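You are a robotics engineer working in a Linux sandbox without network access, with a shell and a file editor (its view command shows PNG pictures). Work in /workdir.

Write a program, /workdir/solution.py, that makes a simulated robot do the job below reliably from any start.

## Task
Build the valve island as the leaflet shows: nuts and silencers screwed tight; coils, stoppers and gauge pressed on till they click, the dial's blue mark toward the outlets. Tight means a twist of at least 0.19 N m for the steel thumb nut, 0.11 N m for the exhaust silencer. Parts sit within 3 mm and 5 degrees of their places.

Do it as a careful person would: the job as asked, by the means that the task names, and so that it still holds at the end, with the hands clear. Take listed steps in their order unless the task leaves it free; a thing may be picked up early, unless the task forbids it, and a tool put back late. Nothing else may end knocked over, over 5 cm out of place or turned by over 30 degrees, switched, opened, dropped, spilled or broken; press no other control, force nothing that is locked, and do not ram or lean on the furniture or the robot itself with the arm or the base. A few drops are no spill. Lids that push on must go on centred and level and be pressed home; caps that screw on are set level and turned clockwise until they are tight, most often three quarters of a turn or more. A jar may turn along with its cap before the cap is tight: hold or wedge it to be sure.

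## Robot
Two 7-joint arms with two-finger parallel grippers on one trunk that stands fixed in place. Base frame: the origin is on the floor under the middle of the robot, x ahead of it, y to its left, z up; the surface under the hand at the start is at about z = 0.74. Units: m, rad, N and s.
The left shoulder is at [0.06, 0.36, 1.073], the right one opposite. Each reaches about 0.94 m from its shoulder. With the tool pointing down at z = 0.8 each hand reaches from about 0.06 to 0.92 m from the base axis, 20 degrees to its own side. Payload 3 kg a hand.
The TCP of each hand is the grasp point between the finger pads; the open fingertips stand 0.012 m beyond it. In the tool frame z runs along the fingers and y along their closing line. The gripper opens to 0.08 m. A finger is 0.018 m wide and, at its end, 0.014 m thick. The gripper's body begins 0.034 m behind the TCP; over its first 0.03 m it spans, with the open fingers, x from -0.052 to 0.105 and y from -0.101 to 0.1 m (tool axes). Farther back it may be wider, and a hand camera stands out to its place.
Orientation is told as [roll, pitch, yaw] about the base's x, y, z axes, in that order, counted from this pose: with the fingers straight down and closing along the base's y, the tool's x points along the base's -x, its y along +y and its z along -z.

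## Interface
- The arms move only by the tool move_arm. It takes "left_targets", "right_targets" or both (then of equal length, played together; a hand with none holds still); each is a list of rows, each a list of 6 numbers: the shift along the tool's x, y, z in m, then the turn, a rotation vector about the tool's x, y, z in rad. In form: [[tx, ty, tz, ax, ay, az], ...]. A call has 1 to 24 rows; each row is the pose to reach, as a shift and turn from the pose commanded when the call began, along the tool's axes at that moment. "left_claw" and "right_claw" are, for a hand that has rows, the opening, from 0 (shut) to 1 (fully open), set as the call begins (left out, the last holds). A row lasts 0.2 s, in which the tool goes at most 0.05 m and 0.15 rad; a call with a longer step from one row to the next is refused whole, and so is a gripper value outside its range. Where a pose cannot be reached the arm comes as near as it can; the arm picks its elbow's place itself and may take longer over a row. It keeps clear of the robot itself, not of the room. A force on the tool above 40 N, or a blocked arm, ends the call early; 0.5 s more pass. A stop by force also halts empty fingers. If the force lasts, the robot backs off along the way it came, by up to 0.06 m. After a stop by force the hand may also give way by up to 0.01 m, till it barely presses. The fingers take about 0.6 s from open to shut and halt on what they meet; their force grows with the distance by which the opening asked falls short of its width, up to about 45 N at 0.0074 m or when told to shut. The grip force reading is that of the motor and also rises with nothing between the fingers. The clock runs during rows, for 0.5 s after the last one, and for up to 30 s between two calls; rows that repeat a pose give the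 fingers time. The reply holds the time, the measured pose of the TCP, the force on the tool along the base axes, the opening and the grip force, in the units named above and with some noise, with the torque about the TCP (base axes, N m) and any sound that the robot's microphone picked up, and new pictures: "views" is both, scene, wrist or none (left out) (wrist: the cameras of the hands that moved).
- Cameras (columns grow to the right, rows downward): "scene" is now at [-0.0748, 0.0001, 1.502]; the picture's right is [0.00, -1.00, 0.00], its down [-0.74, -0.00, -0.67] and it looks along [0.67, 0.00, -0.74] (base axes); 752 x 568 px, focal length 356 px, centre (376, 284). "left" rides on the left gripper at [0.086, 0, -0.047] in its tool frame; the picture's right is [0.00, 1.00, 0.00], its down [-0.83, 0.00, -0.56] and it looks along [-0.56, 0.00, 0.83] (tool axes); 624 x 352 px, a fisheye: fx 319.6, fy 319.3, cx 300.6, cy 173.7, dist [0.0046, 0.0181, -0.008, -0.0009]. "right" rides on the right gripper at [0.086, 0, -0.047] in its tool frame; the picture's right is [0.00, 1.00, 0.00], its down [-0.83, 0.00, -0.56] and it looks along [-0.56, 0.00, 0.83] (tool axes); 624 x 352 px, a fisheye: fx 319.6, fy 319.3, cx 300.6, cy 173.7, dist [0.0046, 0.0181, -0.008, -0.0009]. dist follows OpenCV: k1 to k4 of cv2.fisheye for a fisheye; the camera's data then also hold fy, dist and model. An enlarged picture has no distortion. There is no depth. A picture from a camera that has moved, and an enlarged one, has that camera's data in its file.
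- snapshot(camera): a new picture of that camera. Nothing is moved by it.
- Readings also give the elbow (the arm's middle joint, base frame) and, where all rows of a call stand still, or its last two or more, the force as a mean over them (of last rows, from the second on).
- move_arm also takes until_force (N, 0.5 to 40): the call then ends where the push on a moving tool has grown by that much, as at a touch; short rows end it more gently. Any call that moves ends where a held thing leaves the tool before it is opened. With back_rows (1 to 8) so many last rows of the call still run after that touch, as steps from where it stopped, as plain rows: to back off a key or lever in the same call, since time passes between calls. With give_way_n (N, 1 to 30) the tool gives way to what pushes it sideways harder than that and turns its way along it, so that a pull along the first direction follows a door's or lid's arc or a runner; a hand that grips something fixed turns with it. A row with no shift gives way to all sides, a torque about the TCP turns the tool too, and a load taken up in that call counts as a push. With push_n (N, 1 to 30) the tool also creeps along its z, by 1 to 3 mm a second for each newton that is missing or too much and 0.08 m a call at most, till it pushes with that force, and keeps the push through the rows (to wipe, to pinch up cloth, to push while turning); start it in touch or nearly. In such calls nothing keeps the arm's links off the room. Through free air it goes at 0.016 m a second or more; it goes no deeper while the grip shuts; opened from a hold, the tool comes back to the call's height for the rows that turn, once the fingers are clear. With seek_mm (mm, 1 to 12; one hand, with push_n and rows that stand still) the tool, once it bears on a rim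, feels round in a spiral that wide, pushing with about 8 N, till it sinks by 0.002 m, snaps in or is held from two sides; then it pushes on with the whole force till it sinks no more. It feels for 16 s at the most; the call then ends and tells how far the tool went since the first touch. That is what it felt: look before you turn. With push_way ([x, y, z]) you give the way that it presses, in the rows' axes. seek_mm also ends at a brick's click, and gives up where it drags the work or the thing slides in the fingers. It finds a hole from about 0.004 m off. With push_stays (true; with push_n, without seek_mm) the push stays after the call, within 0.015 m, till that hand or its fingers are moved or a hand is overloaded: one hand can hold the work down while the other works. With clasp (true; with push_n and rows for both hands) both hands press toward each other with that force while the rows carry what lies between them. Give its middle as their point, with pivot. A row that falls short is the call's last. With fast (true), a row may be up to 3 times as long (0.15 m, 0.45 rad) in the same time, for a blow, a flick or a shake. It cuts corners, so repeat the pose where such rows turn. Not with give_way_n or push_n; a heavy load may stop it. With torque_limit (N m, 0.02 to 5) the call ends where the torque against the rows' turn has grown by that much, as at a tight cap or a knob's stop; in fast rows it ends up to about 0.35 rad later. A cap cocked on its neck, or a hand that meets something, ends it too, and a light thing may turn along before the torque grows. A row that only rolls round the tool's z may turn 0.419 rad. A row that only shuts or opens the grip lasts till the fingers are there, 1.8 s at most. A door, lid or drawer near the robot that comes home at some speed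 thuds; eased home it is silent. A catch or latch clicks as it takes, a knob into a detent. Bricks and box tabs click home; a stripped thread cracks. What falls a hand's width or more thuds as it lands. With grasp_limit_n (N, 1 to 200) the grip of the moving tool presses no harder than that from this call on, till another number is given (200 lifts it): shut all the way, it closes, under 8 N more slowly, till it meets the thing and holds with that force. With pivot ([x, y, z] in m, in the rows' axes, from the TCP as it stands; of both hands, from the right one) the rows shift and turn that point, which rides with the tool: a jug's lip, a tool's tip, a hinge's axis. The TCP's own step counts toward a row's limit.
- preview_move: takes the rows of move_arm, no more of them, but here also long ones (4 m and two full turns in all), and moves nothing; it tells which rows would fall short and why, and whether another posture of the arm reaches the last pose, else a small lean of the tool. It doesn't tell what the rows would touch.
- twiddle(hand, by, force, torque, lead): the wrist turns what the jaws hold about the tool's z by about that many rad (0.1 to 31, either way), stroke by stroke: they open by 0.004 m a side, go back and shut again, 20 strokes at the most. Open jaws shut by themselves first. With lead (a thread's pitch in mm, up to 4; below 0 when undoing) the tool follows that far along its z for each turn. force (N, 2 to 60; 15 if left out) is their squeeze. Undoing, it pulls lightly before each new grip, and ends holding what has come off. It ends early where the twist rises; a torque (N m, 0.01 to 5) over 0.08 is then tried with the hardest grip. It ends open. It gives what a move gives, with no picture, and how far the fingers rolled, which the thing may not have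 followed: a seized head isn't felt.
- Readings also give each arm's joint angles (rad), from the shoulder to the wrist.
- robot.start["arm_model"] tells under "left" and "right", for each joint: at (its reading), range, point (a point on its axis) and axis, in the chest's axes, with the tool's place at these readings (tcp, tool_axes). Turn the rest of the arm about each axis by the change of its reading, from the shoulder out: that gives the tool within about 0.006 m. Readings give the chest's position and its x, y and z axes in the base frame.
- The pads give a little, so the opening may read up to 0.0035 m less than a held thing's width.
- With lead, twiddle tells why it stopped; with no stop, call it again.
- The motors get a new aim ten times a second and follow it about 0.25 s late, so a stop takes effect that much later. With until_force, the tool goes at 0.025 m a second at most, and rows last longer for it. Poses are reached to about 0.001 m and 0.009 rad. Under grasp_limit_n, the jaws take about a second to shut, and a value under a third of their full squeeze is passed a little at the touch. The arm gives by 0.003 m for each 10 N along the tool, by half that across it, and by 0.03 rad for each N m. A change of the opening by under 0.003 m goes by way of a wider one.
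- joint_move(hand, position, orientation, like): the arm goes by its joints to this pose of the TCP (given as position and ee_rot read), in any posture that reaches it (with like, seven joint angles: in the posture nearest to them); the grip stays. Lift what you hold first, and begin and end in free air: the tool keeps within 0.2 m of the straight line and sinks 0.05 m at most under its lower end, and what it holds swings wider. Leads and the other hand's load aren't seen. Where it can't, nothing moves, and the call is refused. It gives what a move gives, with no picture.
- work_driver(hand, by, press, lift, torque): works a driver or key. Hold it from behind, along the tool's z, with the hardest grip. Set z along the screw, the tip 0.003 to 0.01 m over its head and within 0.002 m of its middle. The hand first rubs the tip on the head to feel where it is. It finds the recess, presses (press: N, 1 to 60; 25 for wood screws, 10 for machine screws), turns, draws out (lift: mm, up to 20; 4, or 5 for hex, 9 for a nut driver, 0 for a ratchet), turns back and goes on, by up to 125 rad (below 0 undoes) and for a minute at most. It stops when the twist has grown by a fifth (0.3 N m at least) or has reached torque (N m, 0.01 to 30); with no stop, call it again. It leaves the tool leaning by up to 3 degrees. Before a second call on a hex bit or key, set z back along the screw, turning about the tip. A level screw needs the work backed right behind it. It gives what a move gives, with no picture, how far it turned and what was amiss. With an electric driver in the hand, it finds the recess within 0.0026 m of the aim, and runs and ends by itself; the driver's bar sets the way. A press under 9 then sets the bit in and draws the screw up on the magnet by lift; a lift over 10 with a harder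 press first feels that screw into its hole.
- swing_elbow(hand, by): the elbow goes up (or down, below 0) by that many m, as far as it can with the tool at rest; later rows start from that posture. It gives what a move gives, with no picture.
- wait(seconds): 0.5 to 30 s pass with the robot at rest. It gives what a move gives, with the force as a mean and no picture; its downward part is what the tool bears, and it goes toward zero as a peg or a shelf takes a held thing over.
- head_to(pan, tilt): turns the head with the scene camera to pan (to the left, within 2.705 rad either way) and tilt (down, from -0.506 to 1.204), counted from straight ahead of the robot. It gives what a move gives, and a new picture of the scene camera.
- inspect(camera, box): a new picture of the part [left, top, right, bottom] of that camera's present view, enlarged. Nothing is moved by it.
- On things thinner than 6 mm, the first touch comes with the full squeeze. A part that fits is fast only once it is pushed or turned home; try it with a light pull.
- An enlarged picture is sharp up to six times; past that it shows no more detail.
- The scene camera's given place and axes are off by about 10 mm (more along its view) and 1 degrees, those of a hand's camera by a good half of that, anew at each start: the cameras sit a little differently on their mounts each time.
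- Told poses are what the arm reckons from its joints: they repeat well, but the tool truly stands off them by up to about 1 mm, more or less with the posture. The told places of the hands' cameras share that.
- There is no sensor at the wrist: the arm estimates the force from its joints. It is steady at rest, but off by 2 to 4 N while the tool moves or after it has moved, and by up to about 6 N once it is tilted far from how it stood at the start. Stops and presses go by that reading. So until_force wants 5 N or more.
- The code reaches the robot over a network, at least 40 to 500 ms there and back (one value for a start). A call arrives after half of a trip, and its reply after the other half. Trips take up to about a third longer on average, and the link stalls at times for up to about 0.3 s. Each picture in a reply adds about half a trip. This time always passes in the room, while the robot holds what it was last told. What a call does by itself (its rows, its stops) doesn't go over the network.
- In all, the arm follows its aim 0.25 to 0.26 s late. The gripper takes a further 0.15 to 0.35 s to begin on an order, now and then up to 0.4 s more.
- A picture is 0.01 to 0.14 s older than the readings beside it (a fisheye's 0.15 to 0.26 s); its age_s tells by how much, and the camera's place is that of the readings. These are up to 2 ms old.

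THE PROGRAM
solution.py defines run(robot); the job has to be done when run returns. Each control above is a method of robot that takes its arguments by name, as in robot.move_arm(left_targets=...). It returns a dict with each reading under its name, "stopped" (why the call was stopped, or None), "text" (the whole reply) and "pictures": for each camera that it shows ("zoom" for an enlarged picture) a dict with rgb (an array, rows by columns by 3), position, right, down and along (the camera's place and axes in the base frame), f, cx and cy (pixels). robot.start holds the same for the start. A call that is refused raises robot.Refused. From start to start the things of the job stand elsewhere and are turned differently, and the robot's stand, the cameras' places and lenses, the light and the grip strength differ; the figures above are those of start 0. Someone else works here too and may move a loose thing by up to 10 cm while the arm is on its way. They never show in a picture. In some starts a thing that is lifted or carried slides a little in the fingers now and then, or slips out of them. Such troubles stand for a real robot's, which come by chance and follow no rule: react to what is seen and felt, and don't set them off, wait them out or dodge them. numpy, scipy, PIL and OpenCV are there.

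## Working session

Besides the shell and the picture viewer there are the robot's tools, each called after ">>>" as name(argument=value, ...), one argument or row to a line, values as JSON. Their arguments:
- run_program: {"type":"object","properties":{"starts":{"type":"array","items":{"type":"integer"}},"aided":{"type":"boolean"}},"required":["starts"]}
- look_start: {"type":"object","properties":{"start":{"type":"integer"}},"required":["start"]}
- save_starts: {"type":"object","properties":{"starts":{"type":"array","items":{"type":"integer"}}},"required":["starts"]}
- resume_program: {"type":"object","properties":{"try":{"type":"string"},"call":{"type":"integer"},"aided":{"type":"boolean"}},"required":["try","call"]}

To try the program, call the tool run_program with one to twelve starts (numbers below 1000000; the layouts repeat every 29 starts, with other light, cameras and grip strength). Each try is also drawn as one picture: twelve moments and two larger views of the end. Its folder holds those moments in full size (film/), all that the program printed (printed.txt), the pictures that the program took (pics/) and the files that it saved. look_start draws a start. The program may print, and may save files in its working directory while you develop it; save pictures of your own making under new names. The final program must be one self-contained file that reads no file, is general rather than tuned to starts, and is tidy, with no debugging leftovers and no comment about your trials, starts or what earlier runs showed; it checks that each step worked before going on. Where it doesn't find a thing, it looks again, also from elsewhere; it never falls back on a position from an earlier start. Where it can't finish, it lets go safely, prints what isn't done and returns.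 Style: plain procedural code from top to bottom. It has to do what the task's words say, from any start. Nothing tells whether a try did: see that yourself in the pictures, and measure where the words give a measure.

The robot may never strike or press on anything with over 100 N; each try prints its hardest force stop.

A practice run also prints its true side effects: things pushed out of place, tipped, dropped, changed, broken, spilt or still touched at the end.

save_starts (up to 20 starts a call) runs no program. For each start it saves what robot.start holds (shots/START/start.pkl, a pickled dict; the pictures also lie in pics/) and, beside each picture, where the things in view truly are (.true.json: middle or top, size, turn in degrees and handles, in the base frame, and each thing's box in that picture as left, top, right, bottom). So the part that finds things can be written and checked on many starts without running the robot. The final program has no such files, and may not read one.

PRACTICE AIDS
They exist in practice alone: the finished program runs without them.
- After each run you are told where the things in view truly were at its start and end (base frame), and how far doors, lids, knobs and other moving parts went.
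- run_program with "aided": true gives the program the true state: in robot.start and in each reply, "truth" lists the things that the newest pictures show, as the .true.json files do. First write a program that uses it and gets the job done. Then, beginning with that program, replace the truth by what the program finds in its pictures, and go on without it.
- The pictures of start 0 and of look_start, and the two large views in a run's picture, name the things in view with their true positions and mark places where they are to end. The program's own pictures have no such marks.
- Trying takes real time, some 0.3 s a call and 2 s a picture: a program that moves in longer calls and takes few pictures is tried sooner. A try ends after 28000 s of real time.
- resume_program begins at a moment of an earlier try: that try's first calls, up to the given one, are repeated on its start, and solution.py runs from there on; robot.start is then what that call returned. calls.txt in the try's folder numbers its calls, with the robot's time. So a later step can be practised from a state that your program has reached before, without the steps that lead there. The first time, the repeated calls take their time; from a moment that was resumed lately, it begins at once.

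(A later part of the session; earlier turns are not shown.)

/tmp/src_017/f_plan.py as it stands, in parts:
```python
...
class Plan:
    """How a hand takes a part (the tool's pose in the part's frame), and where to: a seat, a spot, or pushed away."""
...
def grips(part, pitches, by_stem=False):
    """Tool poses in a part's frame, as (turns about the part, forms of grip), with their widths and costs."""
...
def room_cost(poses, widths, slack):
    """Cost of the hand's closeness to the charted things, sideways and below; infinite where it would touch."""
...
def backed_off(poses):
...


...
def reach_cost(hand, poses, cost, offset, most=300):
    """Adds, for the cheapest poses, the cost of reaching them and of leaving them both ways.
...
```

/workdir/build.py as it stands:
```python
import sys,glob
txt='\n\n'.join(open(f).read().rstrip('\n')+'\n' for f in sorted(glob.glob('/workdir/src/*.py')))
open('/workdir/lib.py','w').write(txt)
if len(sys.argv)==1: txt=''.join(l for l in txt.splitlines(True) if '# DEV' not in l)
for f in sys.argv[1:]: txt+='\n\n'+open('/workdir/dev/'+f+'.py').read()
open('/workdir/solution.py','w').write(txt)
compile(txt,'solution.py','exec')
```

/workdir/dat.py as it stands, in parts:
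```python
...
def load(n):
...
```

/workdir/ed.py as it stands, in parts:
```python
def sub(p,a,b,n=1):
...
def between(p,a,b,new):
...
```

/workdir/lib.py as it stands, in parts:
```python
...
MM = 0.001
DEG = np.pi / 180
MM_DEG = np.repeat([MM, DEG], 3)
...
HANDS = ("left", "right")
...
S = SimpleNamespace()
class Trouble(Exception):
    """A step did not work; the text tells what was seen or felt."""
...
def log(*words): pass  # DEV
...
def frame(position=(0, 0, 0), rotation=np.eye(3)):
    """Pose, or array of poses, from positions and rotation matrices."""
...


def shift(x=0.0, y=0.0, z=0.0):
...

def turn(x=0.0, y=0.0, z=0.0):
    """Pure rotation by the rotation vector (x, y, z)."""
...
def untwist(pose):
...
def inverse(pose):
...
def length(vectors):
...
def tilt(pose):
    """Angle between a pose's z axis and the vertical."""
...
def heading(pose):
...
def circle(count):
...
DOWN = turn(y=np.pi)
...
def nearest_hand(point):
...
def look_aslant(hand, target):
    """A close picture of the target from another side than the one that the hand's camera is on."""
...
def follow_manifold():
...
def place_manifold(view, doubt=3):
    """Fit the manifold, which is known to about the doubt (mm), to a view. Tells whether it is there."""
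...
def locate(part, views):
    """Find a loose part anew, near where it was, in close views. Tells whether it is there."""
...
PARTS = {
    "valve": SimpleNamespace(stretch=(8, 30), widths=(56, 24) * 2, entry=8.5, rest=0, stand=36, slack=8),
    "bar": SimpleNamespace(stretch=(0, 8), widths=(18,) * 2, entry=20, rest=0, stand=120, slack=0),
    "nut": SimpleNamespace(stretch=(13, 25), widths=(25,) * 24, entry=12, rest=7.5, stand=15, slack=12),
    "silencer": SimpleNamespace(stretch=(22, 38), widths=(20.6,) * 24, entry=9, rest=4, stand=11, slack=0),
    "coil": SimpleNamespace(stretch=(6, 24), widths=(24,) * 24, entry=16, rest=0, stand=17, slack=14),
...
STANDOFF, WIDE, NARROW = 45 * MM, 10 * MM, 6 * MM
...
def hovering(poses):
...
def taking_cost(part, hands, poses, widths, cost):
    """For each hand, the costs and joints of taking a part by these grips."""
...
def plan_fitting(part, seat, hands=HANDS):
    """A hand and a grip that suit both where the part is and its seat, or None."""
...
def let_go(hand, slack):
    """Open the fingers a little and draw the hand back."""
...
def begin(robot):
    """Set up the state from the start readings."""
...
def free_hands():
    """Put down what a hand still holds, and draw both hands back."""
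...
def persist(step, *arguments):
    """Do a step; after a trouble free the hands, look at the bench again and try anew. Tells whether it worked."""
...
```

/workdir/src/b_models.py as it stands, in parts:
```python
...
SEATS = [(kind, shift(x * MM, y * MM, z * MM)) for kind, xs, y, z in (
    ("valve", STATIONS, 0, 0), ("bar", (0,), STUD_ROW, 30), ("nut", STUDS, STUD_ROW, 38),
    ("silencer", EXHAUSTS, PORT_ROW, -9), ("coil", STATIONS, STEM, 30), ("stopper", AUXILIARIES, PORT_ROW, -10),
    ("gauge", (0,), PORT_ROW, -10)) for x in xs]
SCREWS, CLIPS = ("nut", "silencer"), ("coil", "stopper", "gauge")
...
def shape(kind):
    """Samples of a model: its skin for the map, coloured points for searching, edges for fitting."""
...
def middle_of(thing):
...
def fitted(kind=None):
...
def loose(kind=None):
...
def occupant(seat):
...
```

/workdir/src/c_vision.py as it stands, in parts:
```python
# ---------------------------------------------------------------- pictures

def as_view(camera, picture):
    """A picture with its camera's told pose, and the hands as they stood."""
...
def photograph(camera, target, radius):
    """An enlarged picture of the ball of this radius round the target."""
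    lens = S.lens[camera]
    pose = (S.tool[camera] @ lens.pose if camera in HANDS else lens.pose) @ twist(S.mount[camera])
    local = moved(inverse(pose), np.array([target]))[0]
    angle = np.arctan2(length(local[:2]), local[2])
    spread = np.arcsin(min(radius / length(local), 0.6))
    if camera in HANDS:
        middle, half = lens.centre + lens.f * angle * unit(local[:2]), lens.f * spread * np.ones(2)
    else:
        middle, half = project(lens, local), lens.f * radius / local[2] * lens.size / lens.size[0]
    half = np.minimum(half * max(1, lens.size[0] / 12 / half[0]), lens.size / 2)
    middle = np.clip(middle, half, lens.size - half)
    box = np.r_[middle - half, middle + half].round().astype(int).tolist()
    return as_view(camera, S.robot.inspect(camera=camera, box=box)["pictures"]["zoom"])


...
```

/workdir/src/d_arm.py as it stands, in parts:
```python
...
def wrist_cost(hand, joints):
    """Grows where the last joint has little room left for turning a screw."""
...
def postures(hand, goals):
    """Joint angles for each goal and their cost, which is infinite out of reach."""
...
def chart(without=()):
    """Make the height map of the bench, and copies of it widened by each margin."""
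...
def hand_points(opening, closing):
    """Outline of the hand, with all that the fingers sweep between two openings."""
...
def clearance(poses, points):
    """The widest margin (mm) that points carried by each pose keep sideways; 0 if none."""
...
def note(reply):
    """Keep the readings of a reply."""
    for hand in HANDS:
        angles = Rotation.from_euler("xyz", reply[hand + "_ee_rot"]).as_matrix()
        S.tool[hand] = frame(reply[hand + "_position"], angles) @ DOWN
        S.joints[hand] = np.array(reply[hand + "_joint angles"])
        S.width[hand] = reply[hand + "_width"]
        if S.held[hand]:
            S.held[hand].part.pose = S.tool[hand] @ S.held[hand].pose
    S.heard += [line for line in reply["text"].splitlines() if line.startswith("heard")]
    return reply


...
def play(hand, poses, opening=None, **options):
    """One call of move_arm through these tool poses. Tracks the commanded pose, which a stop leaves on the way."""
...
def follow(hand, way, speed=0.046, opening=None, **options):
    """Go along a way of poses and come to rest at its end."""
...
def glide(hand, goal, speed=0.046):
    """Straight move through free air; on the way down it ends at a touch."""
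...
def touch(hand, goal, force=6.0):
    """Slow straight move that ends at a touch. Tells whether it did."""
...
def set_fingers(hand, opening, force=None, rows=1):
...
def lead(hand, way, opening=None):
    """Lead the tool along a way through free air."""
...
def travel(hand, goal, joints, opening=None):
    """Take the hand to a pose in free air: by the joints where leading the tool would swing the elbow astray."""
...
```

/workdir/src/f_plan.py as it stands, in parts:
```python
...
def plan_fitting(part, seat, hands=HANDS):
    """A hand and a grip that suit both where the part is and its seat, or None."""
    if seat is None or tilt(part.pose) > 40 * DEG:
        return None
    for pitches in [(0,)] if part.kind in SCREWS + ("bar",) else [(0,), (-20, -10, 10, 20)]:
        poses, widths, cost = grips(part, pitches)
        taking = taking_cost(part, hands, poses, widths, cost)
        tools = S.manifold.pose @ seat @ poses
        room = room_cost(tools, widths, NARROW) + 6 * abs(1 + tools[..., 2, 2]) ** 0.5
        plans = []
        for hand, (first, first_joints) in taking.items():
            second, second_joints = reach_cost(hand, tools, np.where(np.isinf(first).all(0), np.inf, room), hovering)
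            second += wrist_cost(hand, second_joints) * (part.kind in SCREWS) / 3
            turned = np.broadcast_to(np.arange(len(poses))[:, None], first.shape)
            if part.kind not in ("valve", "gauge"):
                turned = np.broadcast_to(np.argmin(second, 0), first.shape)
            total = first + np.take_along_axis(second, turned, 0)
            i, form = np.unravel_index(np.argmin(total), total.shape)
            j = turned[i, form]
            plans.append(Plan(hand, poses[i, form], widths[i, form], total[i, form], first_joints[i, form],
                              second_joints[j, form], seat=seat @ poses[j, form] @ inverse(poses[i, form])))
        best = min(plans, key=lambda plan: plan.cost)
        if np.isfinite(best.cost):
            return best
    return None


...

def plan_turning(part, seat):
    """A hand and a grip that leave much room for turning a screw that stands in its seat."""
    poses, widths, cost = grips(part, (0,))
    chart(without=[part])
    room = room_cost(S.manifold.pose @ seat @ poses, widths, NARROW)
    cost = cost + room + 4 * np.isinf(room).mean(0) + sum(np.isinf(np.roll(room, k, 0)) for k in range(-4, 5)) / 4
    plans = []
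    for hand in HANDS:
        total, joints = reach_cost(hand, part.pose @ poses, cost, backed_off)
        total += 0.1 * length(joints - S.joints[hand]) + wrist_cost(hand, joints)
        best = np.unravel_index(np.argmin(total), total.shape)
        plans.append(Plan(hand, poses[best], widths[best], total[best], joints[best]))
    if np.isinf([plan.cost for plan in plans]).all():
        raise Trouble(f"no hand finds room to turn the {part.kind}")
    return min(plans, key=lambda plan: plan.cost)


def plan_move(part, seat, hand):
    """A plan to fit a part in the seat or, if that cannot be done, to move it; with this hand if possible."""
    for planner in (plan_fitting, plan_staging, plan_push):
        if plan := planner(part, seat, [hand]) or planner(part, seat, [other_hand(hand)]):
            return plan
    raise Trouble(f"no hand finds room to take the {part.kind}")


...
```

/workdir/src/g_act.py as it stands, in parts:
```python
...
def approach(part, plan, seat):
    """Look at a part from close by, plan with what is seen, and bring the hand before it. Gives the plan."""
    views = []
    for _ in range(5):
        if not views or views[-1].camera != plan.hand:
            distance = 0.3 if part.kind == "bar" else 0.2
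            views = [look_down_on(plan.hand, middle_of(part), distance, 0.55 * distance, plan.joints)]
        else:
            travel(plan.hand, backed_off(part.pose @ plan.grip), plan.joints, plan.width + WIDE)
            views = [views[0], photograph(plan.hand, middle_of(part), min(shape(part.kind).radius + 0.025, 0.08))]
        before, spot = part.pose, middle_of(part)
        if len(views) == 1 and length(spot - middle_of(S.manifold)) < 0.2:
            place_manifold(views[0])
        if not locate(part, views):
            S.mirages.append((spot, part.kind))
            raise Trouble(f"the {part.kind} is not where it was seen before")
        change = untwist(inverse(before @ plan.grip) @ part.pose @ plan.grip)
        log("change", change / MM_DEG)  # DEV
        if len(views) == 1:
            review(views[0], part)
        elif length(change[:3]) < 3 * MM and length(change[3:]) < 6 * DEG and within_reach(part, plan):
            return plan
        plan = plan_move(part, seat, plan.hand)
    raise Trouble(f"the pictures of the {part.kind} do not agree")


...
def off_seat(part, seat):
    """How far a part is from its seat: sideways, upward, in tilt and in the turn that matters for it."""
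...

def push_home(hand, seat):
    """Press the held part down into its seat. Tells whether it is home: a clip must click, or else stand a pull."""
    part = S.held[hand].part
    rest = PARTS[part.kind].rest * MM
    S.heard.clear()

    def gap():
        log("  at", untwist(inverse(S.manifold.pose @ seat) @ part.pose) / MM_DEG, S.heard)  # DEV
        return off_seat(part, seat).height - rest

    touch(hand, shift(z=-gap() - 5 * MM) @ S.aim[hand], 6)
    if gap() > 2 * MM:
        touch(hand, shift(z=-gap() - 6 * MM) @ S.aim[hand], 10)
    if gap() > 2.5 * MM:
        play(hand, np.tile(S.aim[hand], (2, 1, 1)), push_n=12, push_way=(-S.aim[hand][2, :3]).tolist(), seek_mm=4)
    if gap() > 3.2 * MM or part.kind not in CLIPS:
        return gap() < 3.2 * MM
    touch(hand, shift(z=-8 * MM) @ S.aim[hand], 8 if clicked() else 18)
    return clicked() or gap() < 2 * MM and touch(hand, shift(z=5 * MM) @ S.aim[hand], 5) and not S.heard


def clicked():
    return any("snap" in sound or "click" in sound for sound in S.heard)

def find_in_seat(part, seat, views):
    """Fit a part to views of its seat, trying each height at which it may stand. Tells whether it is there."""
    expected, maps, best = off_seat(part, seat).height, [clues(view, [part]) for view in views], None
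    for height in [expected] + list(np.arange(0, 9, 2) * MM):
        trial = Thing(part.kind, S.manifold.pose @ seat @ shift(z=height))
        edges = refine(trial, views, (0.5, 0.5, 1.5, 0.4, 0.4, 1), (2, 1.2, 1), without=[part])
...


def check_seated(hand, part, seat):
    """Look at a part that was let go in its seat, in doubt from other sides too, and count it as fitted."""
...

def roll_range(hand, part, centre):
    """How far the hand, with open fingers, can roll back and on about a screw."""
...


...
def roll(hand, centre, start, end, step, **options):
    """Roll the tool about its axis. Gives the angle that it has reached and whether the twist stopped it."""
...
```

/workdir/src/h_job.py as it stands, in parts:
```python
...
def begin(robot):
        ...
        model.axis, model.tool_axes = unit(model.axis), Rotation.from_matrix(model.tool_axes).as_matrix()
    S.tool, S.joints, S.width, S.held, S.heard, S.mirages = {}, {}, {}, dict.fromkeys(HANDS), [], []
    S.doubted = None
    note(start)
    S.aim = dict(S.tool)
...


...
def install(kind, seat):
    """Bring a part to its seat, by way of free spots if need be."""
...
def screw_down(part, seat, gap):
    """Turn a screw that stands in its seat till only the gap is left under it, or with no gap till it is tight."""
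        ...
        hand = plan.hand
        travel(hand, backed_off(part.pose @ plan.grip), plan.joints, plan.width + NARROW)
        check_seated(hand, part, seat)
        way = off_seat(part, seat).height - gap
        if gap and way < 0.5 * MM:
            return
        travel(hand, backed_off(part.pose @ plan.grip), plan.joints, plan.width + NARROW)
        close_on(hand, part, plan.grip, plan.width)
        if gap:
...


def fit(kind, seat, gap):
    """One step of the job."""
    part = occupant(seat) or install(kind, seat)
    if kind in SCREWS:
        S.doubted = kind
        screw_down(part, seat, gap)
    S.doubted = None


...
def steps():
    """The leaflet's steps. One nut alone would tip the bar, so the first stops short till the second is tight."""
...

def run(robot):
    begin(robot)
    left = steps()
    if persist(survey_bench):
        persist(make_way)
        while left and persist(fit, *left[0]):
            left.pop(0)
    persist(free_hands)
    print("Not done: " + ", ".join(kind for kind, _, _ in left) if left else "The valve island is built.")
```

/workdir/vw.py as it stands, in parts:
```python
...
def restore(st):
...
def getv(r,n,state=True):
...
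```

View /workdir/v/m.png

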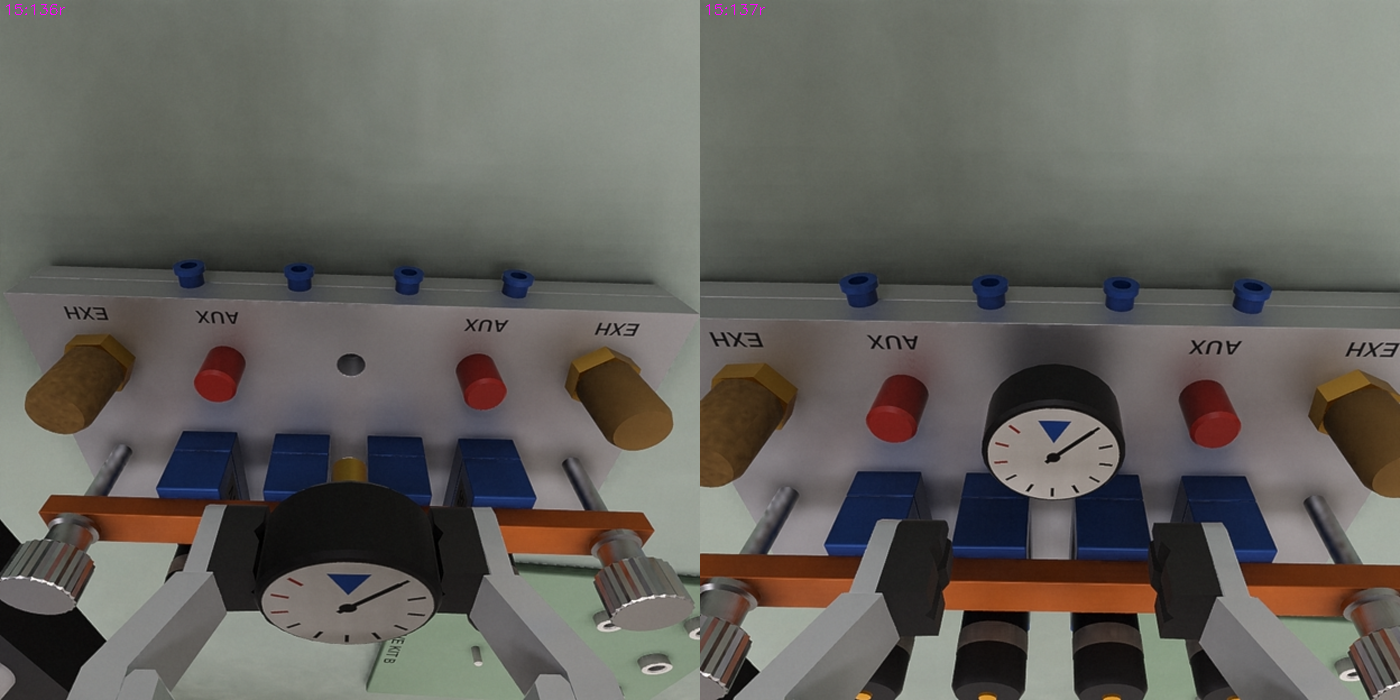

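```bash
cd /workdir; cat > dev/exp3.py <<'EOF'
def _say(*w):
    log('EXP', *w, S.heard); S.heard.clear()
def _tips(hand, part, rel, yaw=0):
    pose = S.manifold.pose @ part.seat @ rel @ turn(z=yaw + np.array([0, np.pi])) @ DOWN
    chart(); j, c = postures(hand, hovering(pose)); k = np.argmin(c)
    return pose[k], j[k]
def _press(hand, part, forces):
    pose, j = _tips(hand, part, shift(z=shape(part.kind).height + 0.012))
    travel(hand, hovering(pose), j); set_fingers(hand, 0, force=15)
    glide(hand, shift(z=0.008) @ pose, 0.01); S.heard.clear()
    for f in forces:
        t = touch(hand, shift(z=-0.008) @ pose, f); _say('press', part.kind, f, t, round((S.tool[hand][2, 3] - pose[2, 3]) / MM, 1))
        follow(hand, (shift(z=0.004) @ pose)[None], 0.01)
    follow(hand, hovering(pose)[None], 0.02); _say('up')
def _side(hand, part, forces):
    r = {'stopper': 7.5, 'gauge': 20.1, 'coil': 12}[part.kind] * MM
    s = 1 if part.kind == 'coil' else -1
    pose, j = _tips(hand, part, shift(0, s * (r + 0.018), shape(part.kind).height + 0.005))
    travel(hand, hovering(pose), j); set_fingers(hand, 0, force=15)
    glide(hand, pose, 0.01); S.heard.clear()
    way = -s * S.manifold.pose[:3, 1]
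    for f in forces:
        t = touch(hand, frame(0.008 * way) @ pose, f); h = list(S.heard)
        _say('side', part.kind, f, t, round((S.tool[hand][:3, 3] - pose[:3, 3]) @ way / MM, 1))
        follow(hand, pose[None], 0.01)
        if h: break
    follow(hand, hovering(pose)[None], 0.02); _say('up')
    place_manifold(photograph(hand, middle_of(part), 0.1), 6)
def _pull(hand, part, forces):
    w = PARTS[part.kind].widths[0] * MM
    pose, j = _tips(hand, part, shift(z=shape(part.kind).height + 0.002))
    travel(hand, hovering(pose), j, w + WIDE); glide(hand, pose, 0.01); set_fingers(hand, 0, force=200); _say('shut', S.width[hand])
    for f in forces:
        t = touch(hand, shift(z=0.005) @ pose, f); h = list(S.heard)
        _say('pull', part.kind, f, t, round((S.tool[hand][2, 3] - pose[2, 3]) / MM, 1))
        follow(hand, pose[None], 0.004); _say('back')
        if h: break
    for f in (5, 10, 16):
        t = touch(hand, shift(z=-0.006) @ pose, f); _say('push', f, t, round((S.tool[hand][2, 3] - pose[2, 3]) / MM, 1))
        follow(hand, pose[None], 0.004)
    let_go(hand, NARROW); _say('let go')
def _run(robot):
    begin(robot); persist(survey_bench)
    hand = nearest_hand(S.manifold.pose[:3, 3])
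    for kind in _KINDS:
        seat = [s for k, s in SEATS if k == kind][0]
        persist(fit, kind, seat, 0); part = occupant(seat)
        if kind == 'valve': continue
        try:
            _press(hand, part, (8,))
            _pull(hand, part, (5, 7, 9, 12, 16, 22))
            _side(hand, part, (5, 7, 10, 14))
            _press(hand, part, (5, 10, 18))
            _pull(hand, part, (5, 7, 9, 12, 16, 22))
        except Trouble as t: log('EXP trouble', t); free_hands()
    persist(free_hands)
_KINDS = ('stopper', 'gauge', 'valve', 'coil')
EOF
python3 build.py hooks exp3
```

```text
(no output)
```

>>> run_program(
  starts=[9,4],
  aided=true,
)

```text
start 9: the program ran to its end; ended at 607 s after 295 calls; force stops 0; side effects: none; picture: runs/019_start9/film.png
truly, at the start (base frame, m): valve manifold middle [0.56, 0.022, 0.778], turned -172.0 degrees; solenoid valve middle [0.781, 0.435, 0.771], turned 47.0 degrees; solenoid valve middle [0.591, 0.169, 0.763], turned -65.0 degrees; solenoid valve middle [0.83, 0.262, 0.771], turned 118.0 degrees; solenoid valve middle [0.741, 0.056, 0.763], turned -26.0 degrees; clamp bar middle [0.491, 0.361, 0.744], turned 75.0 degrees; valve coil middle [0.807, 0.145, 0.752], turned -18.0 degrees; valve coil middle [0.762, 0.273, 0.76], turned 154.0 degrees; valve coil middle [0.59, 0.246, 0.76], turned 146.0 degrees; valve coil middle [0.77, 0.518, 0.752], turned -103.0 degrees; steel thumb nut middle [0.806, 0.022, 0.752], turned 149.0 degrees; exhaust silencer middle [0.594, -0.173, 0.768], turned 10.0 degrees; blanking stopper middle [0.722, -0.084, 0.753], turned -83.0 degrees; steel thumb nut middle [0.623, -0.122, 0.76], turned 43.0 degrees; exhaust silencer middle [0.912, -0.183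, 0.76], turned 161.0 degrees; blanking stopper middle [0.751, -0.192, 0.761], turned -131.0 degrees
truly, at the end (base frame, m): valve manifold middle [0.56, 0.021, 0.778], turned -172.0 degrees; solenoid valve middle [0.781, 0.435, 0.771], turned 47.0 degrees; solenoid valve middle [0.624, -0.002, 0.789], turned -172.0 degrees; solenoid valve middle [0.83, 0.262, 0.771], turned 118.0 degrees; solenoid valve middle [0.741, 0.056, 0.763], turned -26.0 degrees; clamp bar middle [0.491, 0.361, 0.744], turned 75.0 degrees; valve coil middle [0.807, 0.145, 0.752], turned -18.0 degrees; valve coil middle [0.762, 0.273, 0.76], turned 154.0 degrees; valve coil middle [0.625, -0.016, 0.809], turned -165.0 degrees; valve coil middle [0.77, 0.518, 0.752], turned -103.0 degrees; steel thumb nut middle [0.806, 0.022, 0.752], turned 149.0 degrees; exhaust silencer middle [0.594, -0.173, 0.768], turned 10.0 degrees; blanking stopper middle [0.722, -0.084, 0.753], turned -83.0 degrees; steel thumb nut middle [0.623, -0.122, 0.76], turned 43.0 degrees; exhaust silencer middle [0.912, -0.183, 0.76], turned 161.0 degrees; blanking stopper middle [0.603, 0.062, 0.769], turned -142.0 degrees

start 4: the program ran to its end; ended at 701 s after 315 calls; force stops 0; side effects: none; picture: runs/019_start4/film.png
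truly, at the start (base frame, m): valve manifold middle [0.615, 0.005, 0.778], turned 8.0 degrees; solenoid valve middle [0.525, 0.337, 0.77], turned 105.0 degrees; solenoid valve middle [0.532, 0.47, 0.763], turned -4.0 degrees; solenoid valve middle [0.622, 0.3, 0.771], turned -14.0 degrees; solenoid valve middle [0.517, 0.169, 0.768], turned 145.0 degrees; clamp bar middle [0.716, 0.128, 0.744], turned -174.0 degrees; valve coil middle [0.703, 0.263, 0.76], turned 108.0 degrees; valve coil middle [0.772, 0.476, 0.752], turned 8.0 degrees; valve coil middle [0.855, 0.355, 0.752], turned -64.0 degrees; valve coil middle [0.617, 0.388, 0.76], turned -134.0 degrees; steel thumb nut middle [0.576, -0.166, 0.76], turned 86.0 degrees; exhaust silencer middle [0.797, -0.182, 0.768], turned -132.0 degrees; blanking stopper middle [0.796, -0.069, 0.753], turned -67.0 degrees; steel thumb nut middle [0.618, -0.327, 0.76], turned 81.0 degrees; exhaust silencer middle [0.542, -0.227, 0.768], turned 113.0 degrees; blanking stopper middle [0.687, -0.398, 0.761], turned 55.0 degrees
truly, at the end (base frame, m): valve manifold middle [0.614, 0.006, 0.778], turned 8.0 degrees; solenoid valve middle [0.525, 0.337, 0.77], turned 105.0 degrees; solenoid valve middle [0.551, 0.029, 0.789], turned 8.0 degrees; solenoid valve middle [0.622, 0.3, 0.771], turned -14.0 degrees; solenoid valve middle [0.517, 0.169, 0.768], turned 145.0 degrees; clamp bar middle [0.716, 0.127, 0.744], turned -173.0 degrees; valve coil middle [0.683, 0.148, 0.752], turned -99.0 degrees; valve coil middle [0.549, 0.043, 0.809], turned -10.0 degrees; valve coil middle [0.855, 0.355, 0.752], turned -64.0 degrees; valve coil middle [0.617, 0.388, 0.76], turned -134.0 degrees; steel thumb nut middle [0.576, -0.166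, 0.76], turned 86.0 degrees; exhaust silencer middle [0.797, -0.182, 0.768], turned -132.0 degrees; blanking stopper middle [0.796, -0.069, 0.753], turned -67.0 degrees; steel thumb nut middle [0.618, -0.327, 0.76], turned 81.0 degrees; exhaust silencer middle [0.542, -0.227, 0.768], turned 113.0 degrees; blanking stopper middle [0.571, -0.034, 0.769], turned 91.0 degrees
Trouble: the coil has left the fingers.
```

```bash
cd /workdir; for r in 019_start9 019_start4; do echo == $r; grep EXP runs/$r/log.txt | sed -E 's/^\[[^]]*\] EXP //; s/heard: //g; s/ \[\]//; s/True/T/; s/False/F/' | grep -vE '^(back|up|let go)$' | tr '\n' ';' ; echo; done
```

```text
== 019_start9
press stopper 8 T 0.7;shut 0.0136;pull stopper 5 T 0.3 ['pop'];push 5 T -0.5 ['snap'];push 10 F -0.5;push 16 F -0.6;side stopper 5 T 4.6 ['pop'];press stopper 5 T 0.8 ['snap'];press stopper 10 T 0.9;press stopper 18 T 1.0;shut 0.0136;pull stopper 5 F 4.5 ['pop'];push 5 T -0.6 ['snap'];push 10 T -0.5;push 16 F -0.5;press gauge 8 T 0.1;shut 0.0388;pull gauge 5 T 0.1;pull gauge 7 T 0.0;pull gauge 9 T -0.3;pull gauge 12 F 4.6 ['pop'];push 5 T -0.4 ['snap'];push 10 T -0.4;push 16 F -0.4;side gauge 5 T 4.5;side gauge 7 T 4.8;side gauge 10 F 6.0;side gauge 14 F 5.9;press gauge 5 T 0.4;press gauge 10 T 0.3;press gauge 18 T 0.5;shut 0.0388;pull gauge 5 T 0.4;pull gauge 7 T 1.5 ['pop'];back ['snap'];push 5 T 0.3;push 10 T 0.3;push 16 F 0.3;press coil 8 T -0.3;shut 0.0227;pull coil 5 F 4.1;pull coil 7 F 4.0;pull coil 9 F 4.5;pull coil 12 F 4.3;pull coil 16 F 4.3;pull coil 22 F 4.4;push 5 T 0.4;push 10 T 0.4;push 16 F 0.3;side coil 5 T 4.9;side coil 7 F 5.6;side coil 10 F 6.0;side coil 14 F 5.9;press coil 5 T -0.8;press coil 10 T -0.9;press coil 18 F -1.1;shut 0.0227;pull coil 5 F 4.1;pull coil 7 F 4.5;pull coil 9 F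 4.2;pull coil 12 F 4.3;pull coil 16 F 4.4;pull coil 22 F 4.1;push 5 T 0.1;push 10 T 0.1;push 16 F 0.0;
== 019_start4
press stopper 8 T 0.8;shut 0.0138 ['pop'];pull stopper 5 T 0.8;pull stopper 7 F 5.0;back ['snap'];pull stopper 9 F 4.9 ['pop'];back ['snap'];push 5 T -0.1;push 10 T -0.1;push 16 F -0.1;side stopper 5 T 5.0 ['pop'];press stopper 5 T 1.4 ['snap'];press stopper 10 T 1.1;press stopper 18 T 1.1;shut 0.0135;pull stopper 5 T 0.8 ['pop'];back ['snap'];push 5 T 0.1;push 10 T 0.1;push 16 F 0.1;press gauge 8 T -0.0;shut 0.0386;pull gauge 5 T -0.2;pull gauge 7 T -0.4;pull gauge 9 F 4.3 ['pop'];push 5 T -0.5 ['snap'];push 10 T -0.5;push 16 F -0.5;side gauge 5 T 4.3;side gauge 7 T 4.2;side gauge 10 F 5.1;side gauge 14 F 5.0;press gauge 5 T 0.6;press gauge 10 T 0.1;press gauge 18 T 0.3;shut 0.0386;pull gauge 5 T -0.1;pull gauge 7 T -0.1;pull gauge 9 T -0.2;pull gauge 12 F 4.8 ['pop'];push 5 T 0.0 ['snap'];push 10 T 0.0;push 16 F 0.0;press coil 8 T 0.1;shut 0.0226;pull coil 5 F 4.6;pull coil 7 F 4.1;pull coil 9 F 4.7;pull coil 12 F 4.4;pull coil 16 F 4.1;pull coil 22 F 4.6;push 5 T 0.2;push 10 T 0.2;push 16 F 0.1;side coil 5 F 6.6;side coil 7 F 6.5;side coil 10 F 6.6;side coil 14 F 6.6;press coil 5 T 0.4;press coil 10 T 0.2;press coil 18 T 0.2;shut 0.0226;pull coil 5 F 4.3;pull coil 7 F 4.2;pull coil 9 F 4.7;pull coil 12 F 4.0;pull coil 16 F 4.7;pull coil 22 F 4.0;push 5 T -0.1;push 10 T -0.1;push 16 F -0.1;
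```

```bash
cd /workdir; cat > e1.py <<'EOF'
from ed import *
sub('src/d_arm.py','''    S.heard += [line for line in reply["text"].splitlines() if line.startswith("heard")]
    return reply
''','''    return listen(reply)
''')
sub('src/c_vision.py','''    return as_view(camera, S.robot.inspect(camera=camera, box=box)["pictures"]["zoom"])
''','''    return as_view(camera, listen(S.robot.inspect(camera=camera, box=box))["pictures"]["zoom"])
''')
sub('src/c_vision.py','''# ---------------------------------------------------------------- pictures
''','''# ---------------------------------------------------------------- sounds and pictures

def listen(reply):
    """Count the clips that are latched: one snaps as it takes, and pops as it comes loose."""
    for line in reply["text"].splitlines():
        if line.startswith("heard"):
            S.latched += line.count("snap") + line.count("click") - line.count("pop")
    return reply

''')
between('src/g_act.py','def push_home(hand, seat):','def find_in_seat','''def push_home(hand, seat):
    """Press the held part down into its seat. Tells whether it is home: a clip must click, or else stand a pull."""
    part, latched = S.held[hand].part, S.latched

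    def gap():
        log("  at", untwist(inverse(S.manifold.pose @ seat) @ part.pose) / MM_DEG, S.latched - latched)  # DEV
        return 0 if S.latched > latched else off_seat(part, seat).height - PARTS[part.kind].rest * MM

    touch(hand, shift(z=-gap() - 5 * MM) @ S.aim[hand], 6)
    if gap() > 2 * MM:
        touch(hand, shift(z=-gap() - 6 * MM) @ S.aim[hand], 10)
    if gap() > 2.5 * MM:
        play(hand, np.tile(S.aim[hand], (2, 1, 1)), push_n=12, push_way=(-S.aim[hand][2, :3]).tolist(), seek_mm=4)
    if gap() > 3.2 * MM or part.kind not in CLIPS:
        return gap() < 3.2 * MM
    touch(hand, shift(z=-8 * MM) @ S.aim[hand], 8 if S.latched > latched else 18)
    if S.latched > latched:
        return True
    return gap() < 2 * MM and touch(hand, shift(z=5 * MM) @ S.aim[hand], 5) and S.latched == latched


''')
sub('src/g_act.py','''def roll_range(hand, part, centre):''','''def visit(part, plan):
    """Bring the open hand before a fitted part, and make sure by a picture that it is in its seat."""
    seat = part.seat @ shift(z=-part.seat[2, 3] + next(s for _, s in SEATS if occupant(s) is part)[2, 3])
    travel(plan.hand, backed_off(part.pose @ plan.grip), plan.joints, max(plan.width + NARROW, 0.025))
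    check_seated(plan.hand, part, seat)
    travel(plan.hand, backed_off(part.pose @ plan.grip), plan.joints, plan.width + NARROW)


def press_on(part, seat):
    """Press a fitted clip home with the shut fingertips."""
    plan, latched = plan_pressing(part), S.latched
    visit(part, seat, plan)
    set_fingers(plan.hand, 0, force=15)
    goal = part.pose @ plan.grip
    glide(plan.hand, shift(z=8 * MM) @ goal, speed=0.01)
    touched = touch(plan.hand, shift(z=-8 * MM) @ goal, 8)
    lead(plan.hand, backed_off(goal)[None])
    if S.latched < latched or not touched:
        raise Trouble(f"the {part.kind} could not be pressed home")


def roll_range(hand, part, centre):''')
between('src/g_act.py','def visit(part, plan):','def press_on','''def visit(part, seat, plan):
    """Bring the hand before a fitted part, and make sure by a picture that it is in its seat."""
    opening = max(plan.width + NARROW, 0.025)
    travel(plan.hand, backed_off(part.pose @ plan.grip), plan.joints, opening)
    check_seated(plan.hand, part, seat)
    travel(plan.hand, backed_off(part.pose @ plan.grip), plan.joints, opening)


''')
sub('src/h_job.py','''        travel(hand, backed_off(part.pose @ plan.grip), plan.joints, plan.width + NARROW)
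        check_seated(hand, part, seat)
        way = off_seat(part, seat).height - gap
        if gap and way < 0.5 * MM:
            return
        travel(hand, backed_off(part.pose @ plan.grip), plan.joints, plan.width + NARROW)
''','''        visit(part, seat, plan)
        way = off_seat(part, seat).height - gap
        if gap and way < 0.5 * MM:
            return
''')
between('src/f_plan.py','def plan_turning(part, seat):','def plan_move','''def plan_visit(part, poses, widths, cost):
    """The hand and the grip, among these, that get to a fitted part most easily."""
    plans = []
    for hand in HANDS:
        total, joints = reach_cost(hand, part.pose @ poses, cost, backed_off)
        total += 0.1 * length(joints - S.joints[hand]) + wrist_cost(hand, joints) * (part.kind in SCREWS)
        best = np.unravel_index(np.argmin(total), total.shape)
        plans.append(Plan(hand, poses[best], widths[best], total[best], joints[best]))
    if np.isinf([plan.cost for plan in plans]).all():
        raise Trouble(f"no hand finds room to get at the {part.kind}")
    return min(plans, key=lambda plan: plan.cost)


def plan_turning(part, seat):
    """A hand and a grip that leave much room for turning a screw that stands in its seat."""
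    poses, widths, cost = grips(part, (0,))
    chart(without=[part])
    room = room_cost(S.manifold.pose @ seat @ poses, widths, NARROW)
    cramped = 4 * np.isinf(room).mean(0) + sum(np.isinf(np.roll(room, k, 0)) for k in range(-4, 5)) / 4
    return plan_visit(part, poses, widths, cost + room + cramped)


def plan_pressing(part):
    """A hand, and its pose with the shut fingertips on top of a fitted part."""
    poses, widths = shift(z=shape(part.kind).height + 12 * MM) @ turn(z=circle(24)) @ DOWN, np.zeros(24)
    chart(without=[part])
    return plan_visit(part, poses, widths, 3 * room_cost(part.pose @ poses, widths, 0))


''')
sub('src/f_plan.py','''        room = room_cost(tools, widths, NARROW) + 6 * abs(1 + tools[..., 2, 2]) ** 0.5
''','''        room = room_cost(tools, widths, NARROW) * (3 if part.kind in CLIPS else 1)
        room += 6 * abs(1 + tools[..., 2, 2]) ** 0.5
''')
sub('src/h_job.py','''    S.tool, S.joints, S.width, S.held, S.heard, S.mirages = {}, {}, {}, dict.fromkeys(HANDS), [], []
    S.doubted = None
''','''    S.tool, S.joints, S.width, S.held = {}, {}, {}, dict.fromkeys(HANDS)
    S.latched = 0  # clips that have snapped, less those that have popped
    S.mirages = []  # places where the head camera saw a part that was not there
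    S.doubted = None  # kind of part that may have been left standing in a seat
''')
sub('src/h_job.py','''def fit(kind, seat, gap):
    """One step of the job."""
    part = occupant(seat) or install(kind, seat)
    if kind in SCREWS:
        S.doubted = kind
        screw_down(part, seat, gap)
    S.doubted = None
''','''def secure_clips():
    """If fewer clips are latched than are fitted, press them home again, the latest first."""
    seats = [seat for kind, seat in SEATS if kind in CLIPS and occupant(seat)]
    for seat in seats[::-1]:
        if S.latched < len(seats):
            S.doubted = occupant(seat).kind
            press_on(occupant(seat), seat)
    S.latched = len(seats)


def fit(kind, seat, gap):
    """One step of the job."""
    part = occupant(seat) or install(kind, seat)
    if kind in SCREWS:
        S.doubted = kind
        screw_down(part, seat, gap)
    secure_clips()
    S.doubted = None
''')
between('src/h_job.py','def run(robot):','    persist(free_hands)\n    print','''def run(robot):
    begin(robot)
    job = steps()
    left = list(range(len(job)))
    if persist(survey_bench):
        persist(make_way)
        for _ in range(2 * len(job)):
            if not left or not persist(fit, *job[left[0]]):
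                break
            left = [k for k, (_, seat, _) in enumerate(job) if k in left[1:] or not occupant(seat)]
''')
sub('src/h_job.py','''", ".join(kind for kind, _, _ in left) if left''','''", ".join(job[k][0] for k in left) if left''')
# a second side before a part is given up
sub('src/g_act.py','''        if not locate(part, views):
            S.mirages.append((spot, part.kind))
            raise Trouble(f"the {part.kind} is not where it was seen before")
''','''        if not locate(part, views):
            if len(views) > 1:
                raise Trouble(f"the {part.kind} is not where it was a moment ago")
            part.pose = before
            if not locate(part, views + [look_aslant(plan.hand, spot)]):
                S.mirages.append((spot, part.kind))
                raise Trouble(f"the {part.kind} is not where it was seen before")
''')
EOF
python3 e1.py; rm e1.py; grep -n "S.heard\|clicked" src/*.py dev/hooks.py; sed -n '/^def approach/,/^def close_on/p' src/g_act.py; tail -22 src/h_job.py; python3 build.py hooks; cat t18.py
```

```text
def approach(part, plan, seat):
    """Look at a part from close by, plan with what is seen, and bring the hand before it. Gives the plan."""
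    views = []
    for _ in range(5):
        if not views or views[-1].camera != plan.hand:
            distance = 0.3 if part.kind == "bar" else 0.2
            views = [look_down_on(plan.hand, middle_of(part), distance, 0.55 * distance, plan.joints)]
        else:
            travel(plan.hand, backed_off(part.pose @ plan.grip), plan.joints, plan.width + WIDE)
            views = [views[0], photograph(plan.hand, middle_of(part), min(shape(part.kind).radius + 0.025, 0.08))]
        before, spot = part.pose, middle_of(part)
        if len(views) == 1 and length(spot - middle_of(S.manifold)) < 0.2:
            place_manifold(views[0])
        if not locate(part, views):
            if len(views) > 1:
                raise Trouble(f"the {part.kind} is not where it was a moment ago")
            part.pose = before
            if not locate(part, views + [look_aslant(plan.hand, spot)]):
                S.mirages.append((spot, part.kind))
                raise Trouble(f"the {part.kind} is not where it was seen before")
        change = untwist(inverse(before @ plan.grip) @ part.pose @ plan.grip)
        log("change", change / MM_DEG)  # DEV
        if len(views) == 1:
            review(views[0], part)
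        elif length(change[:3]) < 3 * MM and length(change[3:]) < 6 * DEG and within_reach(part, plan):
            return plan
        plan = plan_move(part, seat, plan.hand)
    raise Trouble(f"the pictures of the {part.kind} do not agree")


def close_on(hand, part, grip, width):


def steps():
    """The leaflet's steps. One nut alone would tip the bar, so the first stops short till the second is tight."""
    nuts = [seat for kind, seat in SEATS if kind == "nut"]
    nut_steps = [("nut", nuts[0], 0.6 * MM), ("nut", nuts[1], 0), ("nut", nuts[0], 0), ("nut", nuts[1], 0)]
    others = [(kind, seat, 0) for kind, seat in SEATS if kind != "nut"]
    return others[:5] + nut_steps + others[5:]


def run(robot):
    begin(robot)
    job = steps()
    left = list(range(len(job)))
    if persist(survey_bench):
        persist(make_way)
        for _ in range(2 * len(job)):
            if not left or not persist(fit, *job[left[0]]):
                break
            left = [k for k, (_, seat, _) in enumerate(job) if k in left[1:] or not occupant(seat)]
    persist(free_hands)
    print("Not done: " + ", ".join(job[k][0] for k in left) if left else "The valve island is built.")
from lay import *
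import time,sys
lib.head_views=lambda: (_ for _ in ()).throw(Trouble('missing'))
for n in eval(sys.argv[1]):
    load_layout(n); t0=time.process_time(); out=[]
    for part in loose():
        if part.pose is not None and length(middle_of(part)-middle_of(S.manifold))<.25 and shut_in(part):
            plan=plan_staging(part,None); out.append(f'WAY {part.kind} {plan and round(plan.cost)}')
            if plan: part.pose=plan.spot
    for kind,seat in SEATS:
        txt=kind[:3]
        try:
            for k in range(6):
                part,plan=choose(kind,seat)
                pitch=round(np.degrees(np.arccos(np.clip(-plan.grip[2,2],-1,1))))
                txt+=f' {plan.hand[0].upper()}{plan.cost:.0f}'+(f'p{pitch}' if pitch else '')
                if plan.seat is not None: break
                if plan.push is not None: txt+=' PUSH'; part.pose=shift(*plan.push)@part.pose; continue
                txt+=f'[{part.kind[:3]*(part.kind!=kind)}{tilt(part.pose)/DEG:.0f}>{tilt(plan.spot)/DEG:.0f} z{(moved(plan.spot,shape(part.kind).hull)[:,2].min()-TABLE)*1e3:.0f}]'
                part.pose=plan.spot
            else: txt+=' LOOP'; part=loose(kind)[0]
            part.seat=seat; follow_manifold()
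        except Trouble as e:
            part=([p for p in loose(kind) if p.pose is not None] or loose(kind))[0]
            txt+=' FAIL '+str(e)[:14]+(str(middle_of(part).round(2)) if part.pose is not None else ''); part.seat=seat; follow_manifold()
        if '[' in txt or 'FAIL' in txt or plan.cost>5: out.append(txt)
    print(n,f'{time.process_time()-t0:.0f}s',' | '.join(out),flush=True)
```

```bash
cd /workdir; cat > t39.py <<'EOF'
from vw import *
import re,os
for r in sorted(glob.glob('/workdir/runs/01[78]_*')):
    txt=open(r+'/log.txt').read()
    out=[]
    for step,kind,k in ((11,'coil',9),(15,'stopper',13),(17,'gauge',15)):
        call=re.search(r'\[(\d+) [^\]]*\] ===== %d '%step,txt).group(1)
        restore(pickle.load(open(f'{r}/state_{call}.pkl','rb')))
        ps=[p for p in loose(kind) if p.pose is not None and tilt(p.pose)<.5]
        if not ps: continue
        seat=SEATS[k][1]; plan=plan_fitting(ps[0],seat)
        if not plan: out.append(kind+' none'); continue
        chart(without=[ps[0]]); tool=S.manifold.pose@plan.seat@plan.grip
        m=[clearance(shift(z=-d*MM)@tool[None],hand_points(plan.width+NARROW,plan.width))[0] for d in (1.2,3.5)]
        out.append(f'{kind} z{plan.grip[2,3]/MM:.0f} m{m[0]:.0f}/{m[1]:.0f} c{plan.cost:.1f}')
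    n=max(int(f[:-4]) for f in os.listdir(r+'/vw')); getv(r,n)
    g=[p for p in S.parts if p.kind=='gauge'][0]; g.seat=SEATS[15][1]; follow_manifold()
    out.append('press '+' '.join(f'{plan_pressing(p).cost:.1f}' for p in fitted() if p.kind in CLIPS))
    print(r[-11:],' | '.join(out),flush=True)
EOF
python3 t39.py
```

```text
017_start16 coil z18 m4/4 c2.0 | stopper z27 m7/4 c2.1 | gauge z40 m12/1 c2.0 | press 0.7 0.6 0.5 0.5 0.7 0.5 0.5
/017_start3 coil z18 m4/4 c2.0 | stopper z27 m7/4 c2.5 | gauge z40 m2/1 c6.7 | press 0.5 0.5 0.5 0.5 0.5 0.6 0.5
/017_start4 coil z24 m7/7 c2.5 | stopper z27 m7/4 c1.9 | gauge z40 m12/2 c2.0 | press 0.7 0.7 0.7 0.7 0.6 0.6 0.6
/017_start5 coil z24 m7/7 c1.9 | stopper z27 m7/4 c3.0 | gauge z40 m12/2 c2.5 | press 0.6 0.6 0.6 0.6 0.7 0.6 0.6
/017_start7 coil z24 m7/7 c3.0 | stopper z27 m7/4 c2.0 | gauge z40 m7/2 c4.8 | press 0.6 0.6 0.6 0.6 0.6 0.6 0.6
/017_start9 coil z18 m4/2 c2.1 | stopper z27 m7/4 c2.1 | gauge z40 m12/1 c2.2 | press 0.6 0.6 0.6 0.5 0.7 0.7 0.7
018_start11 coil z18 m4/4 c2.8 | stopper z27 m7/4 c1.9 | gauge z40 m12/1 c2.1 | press 0.6 0.6 0.5 0.5 0.5 0.5 0.5
018_start13 coil z24 m7/7 c1.9 | stopper none | gauge z40 m12/1 c2.4 | press 0.7 0.7 0.7 0.7 0.5 0.6 0.5
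018_start14 coil z24 m7/7 c2.3 | stopper z27 m7/4 c1.8 | gauge z40 m12/1 c2.0 | press 0.5 0.5 0.5 0.6 0.5 0.5 0.5
018_start15 coil z18 m4/4 c2.3 | stopper z27 m7/4 c2.0 | gauge z35 m2/0 c9.7 | press 0.6 0.7 0.6 0.6 0.6 0.6 0.6
018_start17 coil z18 m4/4 c2.0 | stopper z27 m7/4 c2.2 | gauge z40 m12/2 c2.2 | press 0.6 0.6 0.7 0.6 0.7 0.7 0.7
018_start18 coil z18 m4/4 c2.0 | stopper z27 m7/4 c3.2 | gauge z40 m12/1 c2.3 | press 0.7 0.7 0.7 0.6 0.6 0.7 0.7
```

```bash
cd /workdir; cat > t40.py <<'EOF'
from vw import *
import re,os
for r in ['/workdir/runs/018_start15','/workdir/runs/017_start3','/workdir/runs/017_start7']:
    txt=open(r+'/log.txt').read()
    call=re.search(r'\[(\d+) [^\]]*\] ===== 17 ',txt).group(1)
    restore(pickle.load(open(f'{r}/state_{call}.pkl','rb')))
    part=loose('gauge')[0]; seat=SEATS[15][1]; print(middle_of(part),tilt(part.pose)/DEG,heading(part.pose)/DEG,heading(S.manifold.pose)/DEG, [round(p.seat[2,3]/MM,1) for p in fitted() if p.kind in ('stopper','nut','silencer')])
    poses,widths,cost=grips(part,(0,))
    taking=taking_cost(part,HANDS,poses,widths,cost)
    tools=S.manifold.pose@seat@poses; room=room_cost(tools,widths,NARROW)
    for hand in HANDS:
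        second,_=reach_cost(hand,tools,room,hovering)
        print(hand,'z',poses[0,-1,2,3],'\n room',room[:,-1].round(1),'\n first',taking[hand][0][:,-1].round(1),'\n second',second[:,-1].round(1))
EOF
python3 t40.py
```

```text
[ 0.92 -0.37  0.76] 1.9090959104164224e-06 -140.35508268131574 176.14212928511094 [np.float64(37.7), np.float64(38.0), np.float64(-8.5), np.float64(-8.8), np.float64(-10.0), np.float64(-10.0)]
left z 0.03960000000000001 
 room [2.  1.  2.  inf inf inf inf 1.  inf inf 0.2 1.  2.  1.  2.  inf inf inf inf 1.  inf inf 0.2 1. ] 
 first [inf inf inf inf inf inf inf inf inf inf inf inf inf inf inf inf inf inf inf inf inf inf inf inf] 
 second [2.2 1.1 2.  inf inf inf inf 1.  inf inf 0.2 1.  2.  1.  2.  inf inf inf inf 1.  inf inf 0.5 1.6]
right z 0.03960000000000001 
 room [2.  1.  2.  inf inf inf inf 1.  inf inf 0.2 1.  2.  1.  2.  inf inf inf inf 1.  inf inf 0.2 1. ] 
 first [inf inf inf inf inf inf inf inf inf inf inf inf inf inf inf inf inf inf inf inf inf inf inf inf] 
 second [2.  1.  2.  inf inf inf inf 1.  inf inf 0.7 1.4 2.2 1.1 2.  inf inf inf inf 1.  inf inf 0.2 1. ]
[ 0.8  -0.02  0.76] 0.4620727987067201 98.98421858782692 -106.14113783080617 [np.float64(37.7), np.float64(37.7), np.float64(-8.7), np.float64(-8.6), np.float64(-10.0), np.float64(-10.0)]
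left z 0.03960000000000001 
 room [inf 0.2 inf inf 0.5 inf 2.  inf 2.  inf 0.5 inf inf 0.2 inf inf 0.5 inf 2.  inf 2.  inf 0.5 inf] 
 first [inf inf inf inf inf inf inf inf inf inf inf inf inf inf inf inf inf inf inf inf inf inf inf inf] 
 second [inf 0.2 inf inf 0.5 inf 2.  inf 2.2 inf 0.8 inf inf 0.2 inf inf 0.5 inf 2.  inf 2.  inf 0.5 inf]
right z 0.03960000000000001 
 room [inf 0.2 inf inf 0.5 inf 2.  inf 2.  inf 0.5 inf inf 0.2 inf inf 0.5 inf 2.  inf 2.  inf 0.5 inf] 
 first [inf inf inf inf inf inf inf inf inf inf inf inf inf inf inf inf inf inf inf inf inf inf inf inf] 
 second [inf 0.6 inf inf 0.9 inf 2.4 inf 2.4 inf 0.9 inf inf 0.6 inf inf 0.9 inf 2.5 inf 3.  inf 1.1 inf]
[ 0.86 -0.37  0.76] 2.4148365394514667e-06 -2.6702737263897323 -5.5116789599457965 [np.float64(38.2), np.float64(37.6), np.float64(-8.2), np.float64(-8.6), np.float64(-10.0), np.float64(-10.0)]
left z 0.03960000000000001 
 room [inf 2.  inf 1.  inf inf 0.2 2.  inf 0.5 inf inf inf 2.  inf 1.  inf inf 0.2 2.  inf 0.5 inf inf] 
 first [inf inf inf inf inf inf inf inf inf inf inf inf inf inf inf inf inf inf inf inf inf inf inf inf] 
 second [inf 2.5 inf 1.5 inf inf 0.7 2.5 inf 1.  inf inf inf 2.5 inf 1.5 inf inf 1.5 2.9 inf 1.  inf inf]
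right z 0.03960000000000001 
 room [inf 2.  inf 1.  inf inf 0.2 2.  inf 0.5 inf inf inf 2.  inf 1.  inf inf 0.2 2.  inf 0.5 inf inf] 
 first [inf inf inf inf inf inf inf inf inf inf inf inf inf inf inf inf inf inf inf inf inf inf inf inf] 
 second [inf 2.  inf 1.  inf inf 0.6 2.2 inf 0.5 inf inf inf 2.  inf 1.  inf inf 0.2 2.  inf 0.5 inf inf]
```

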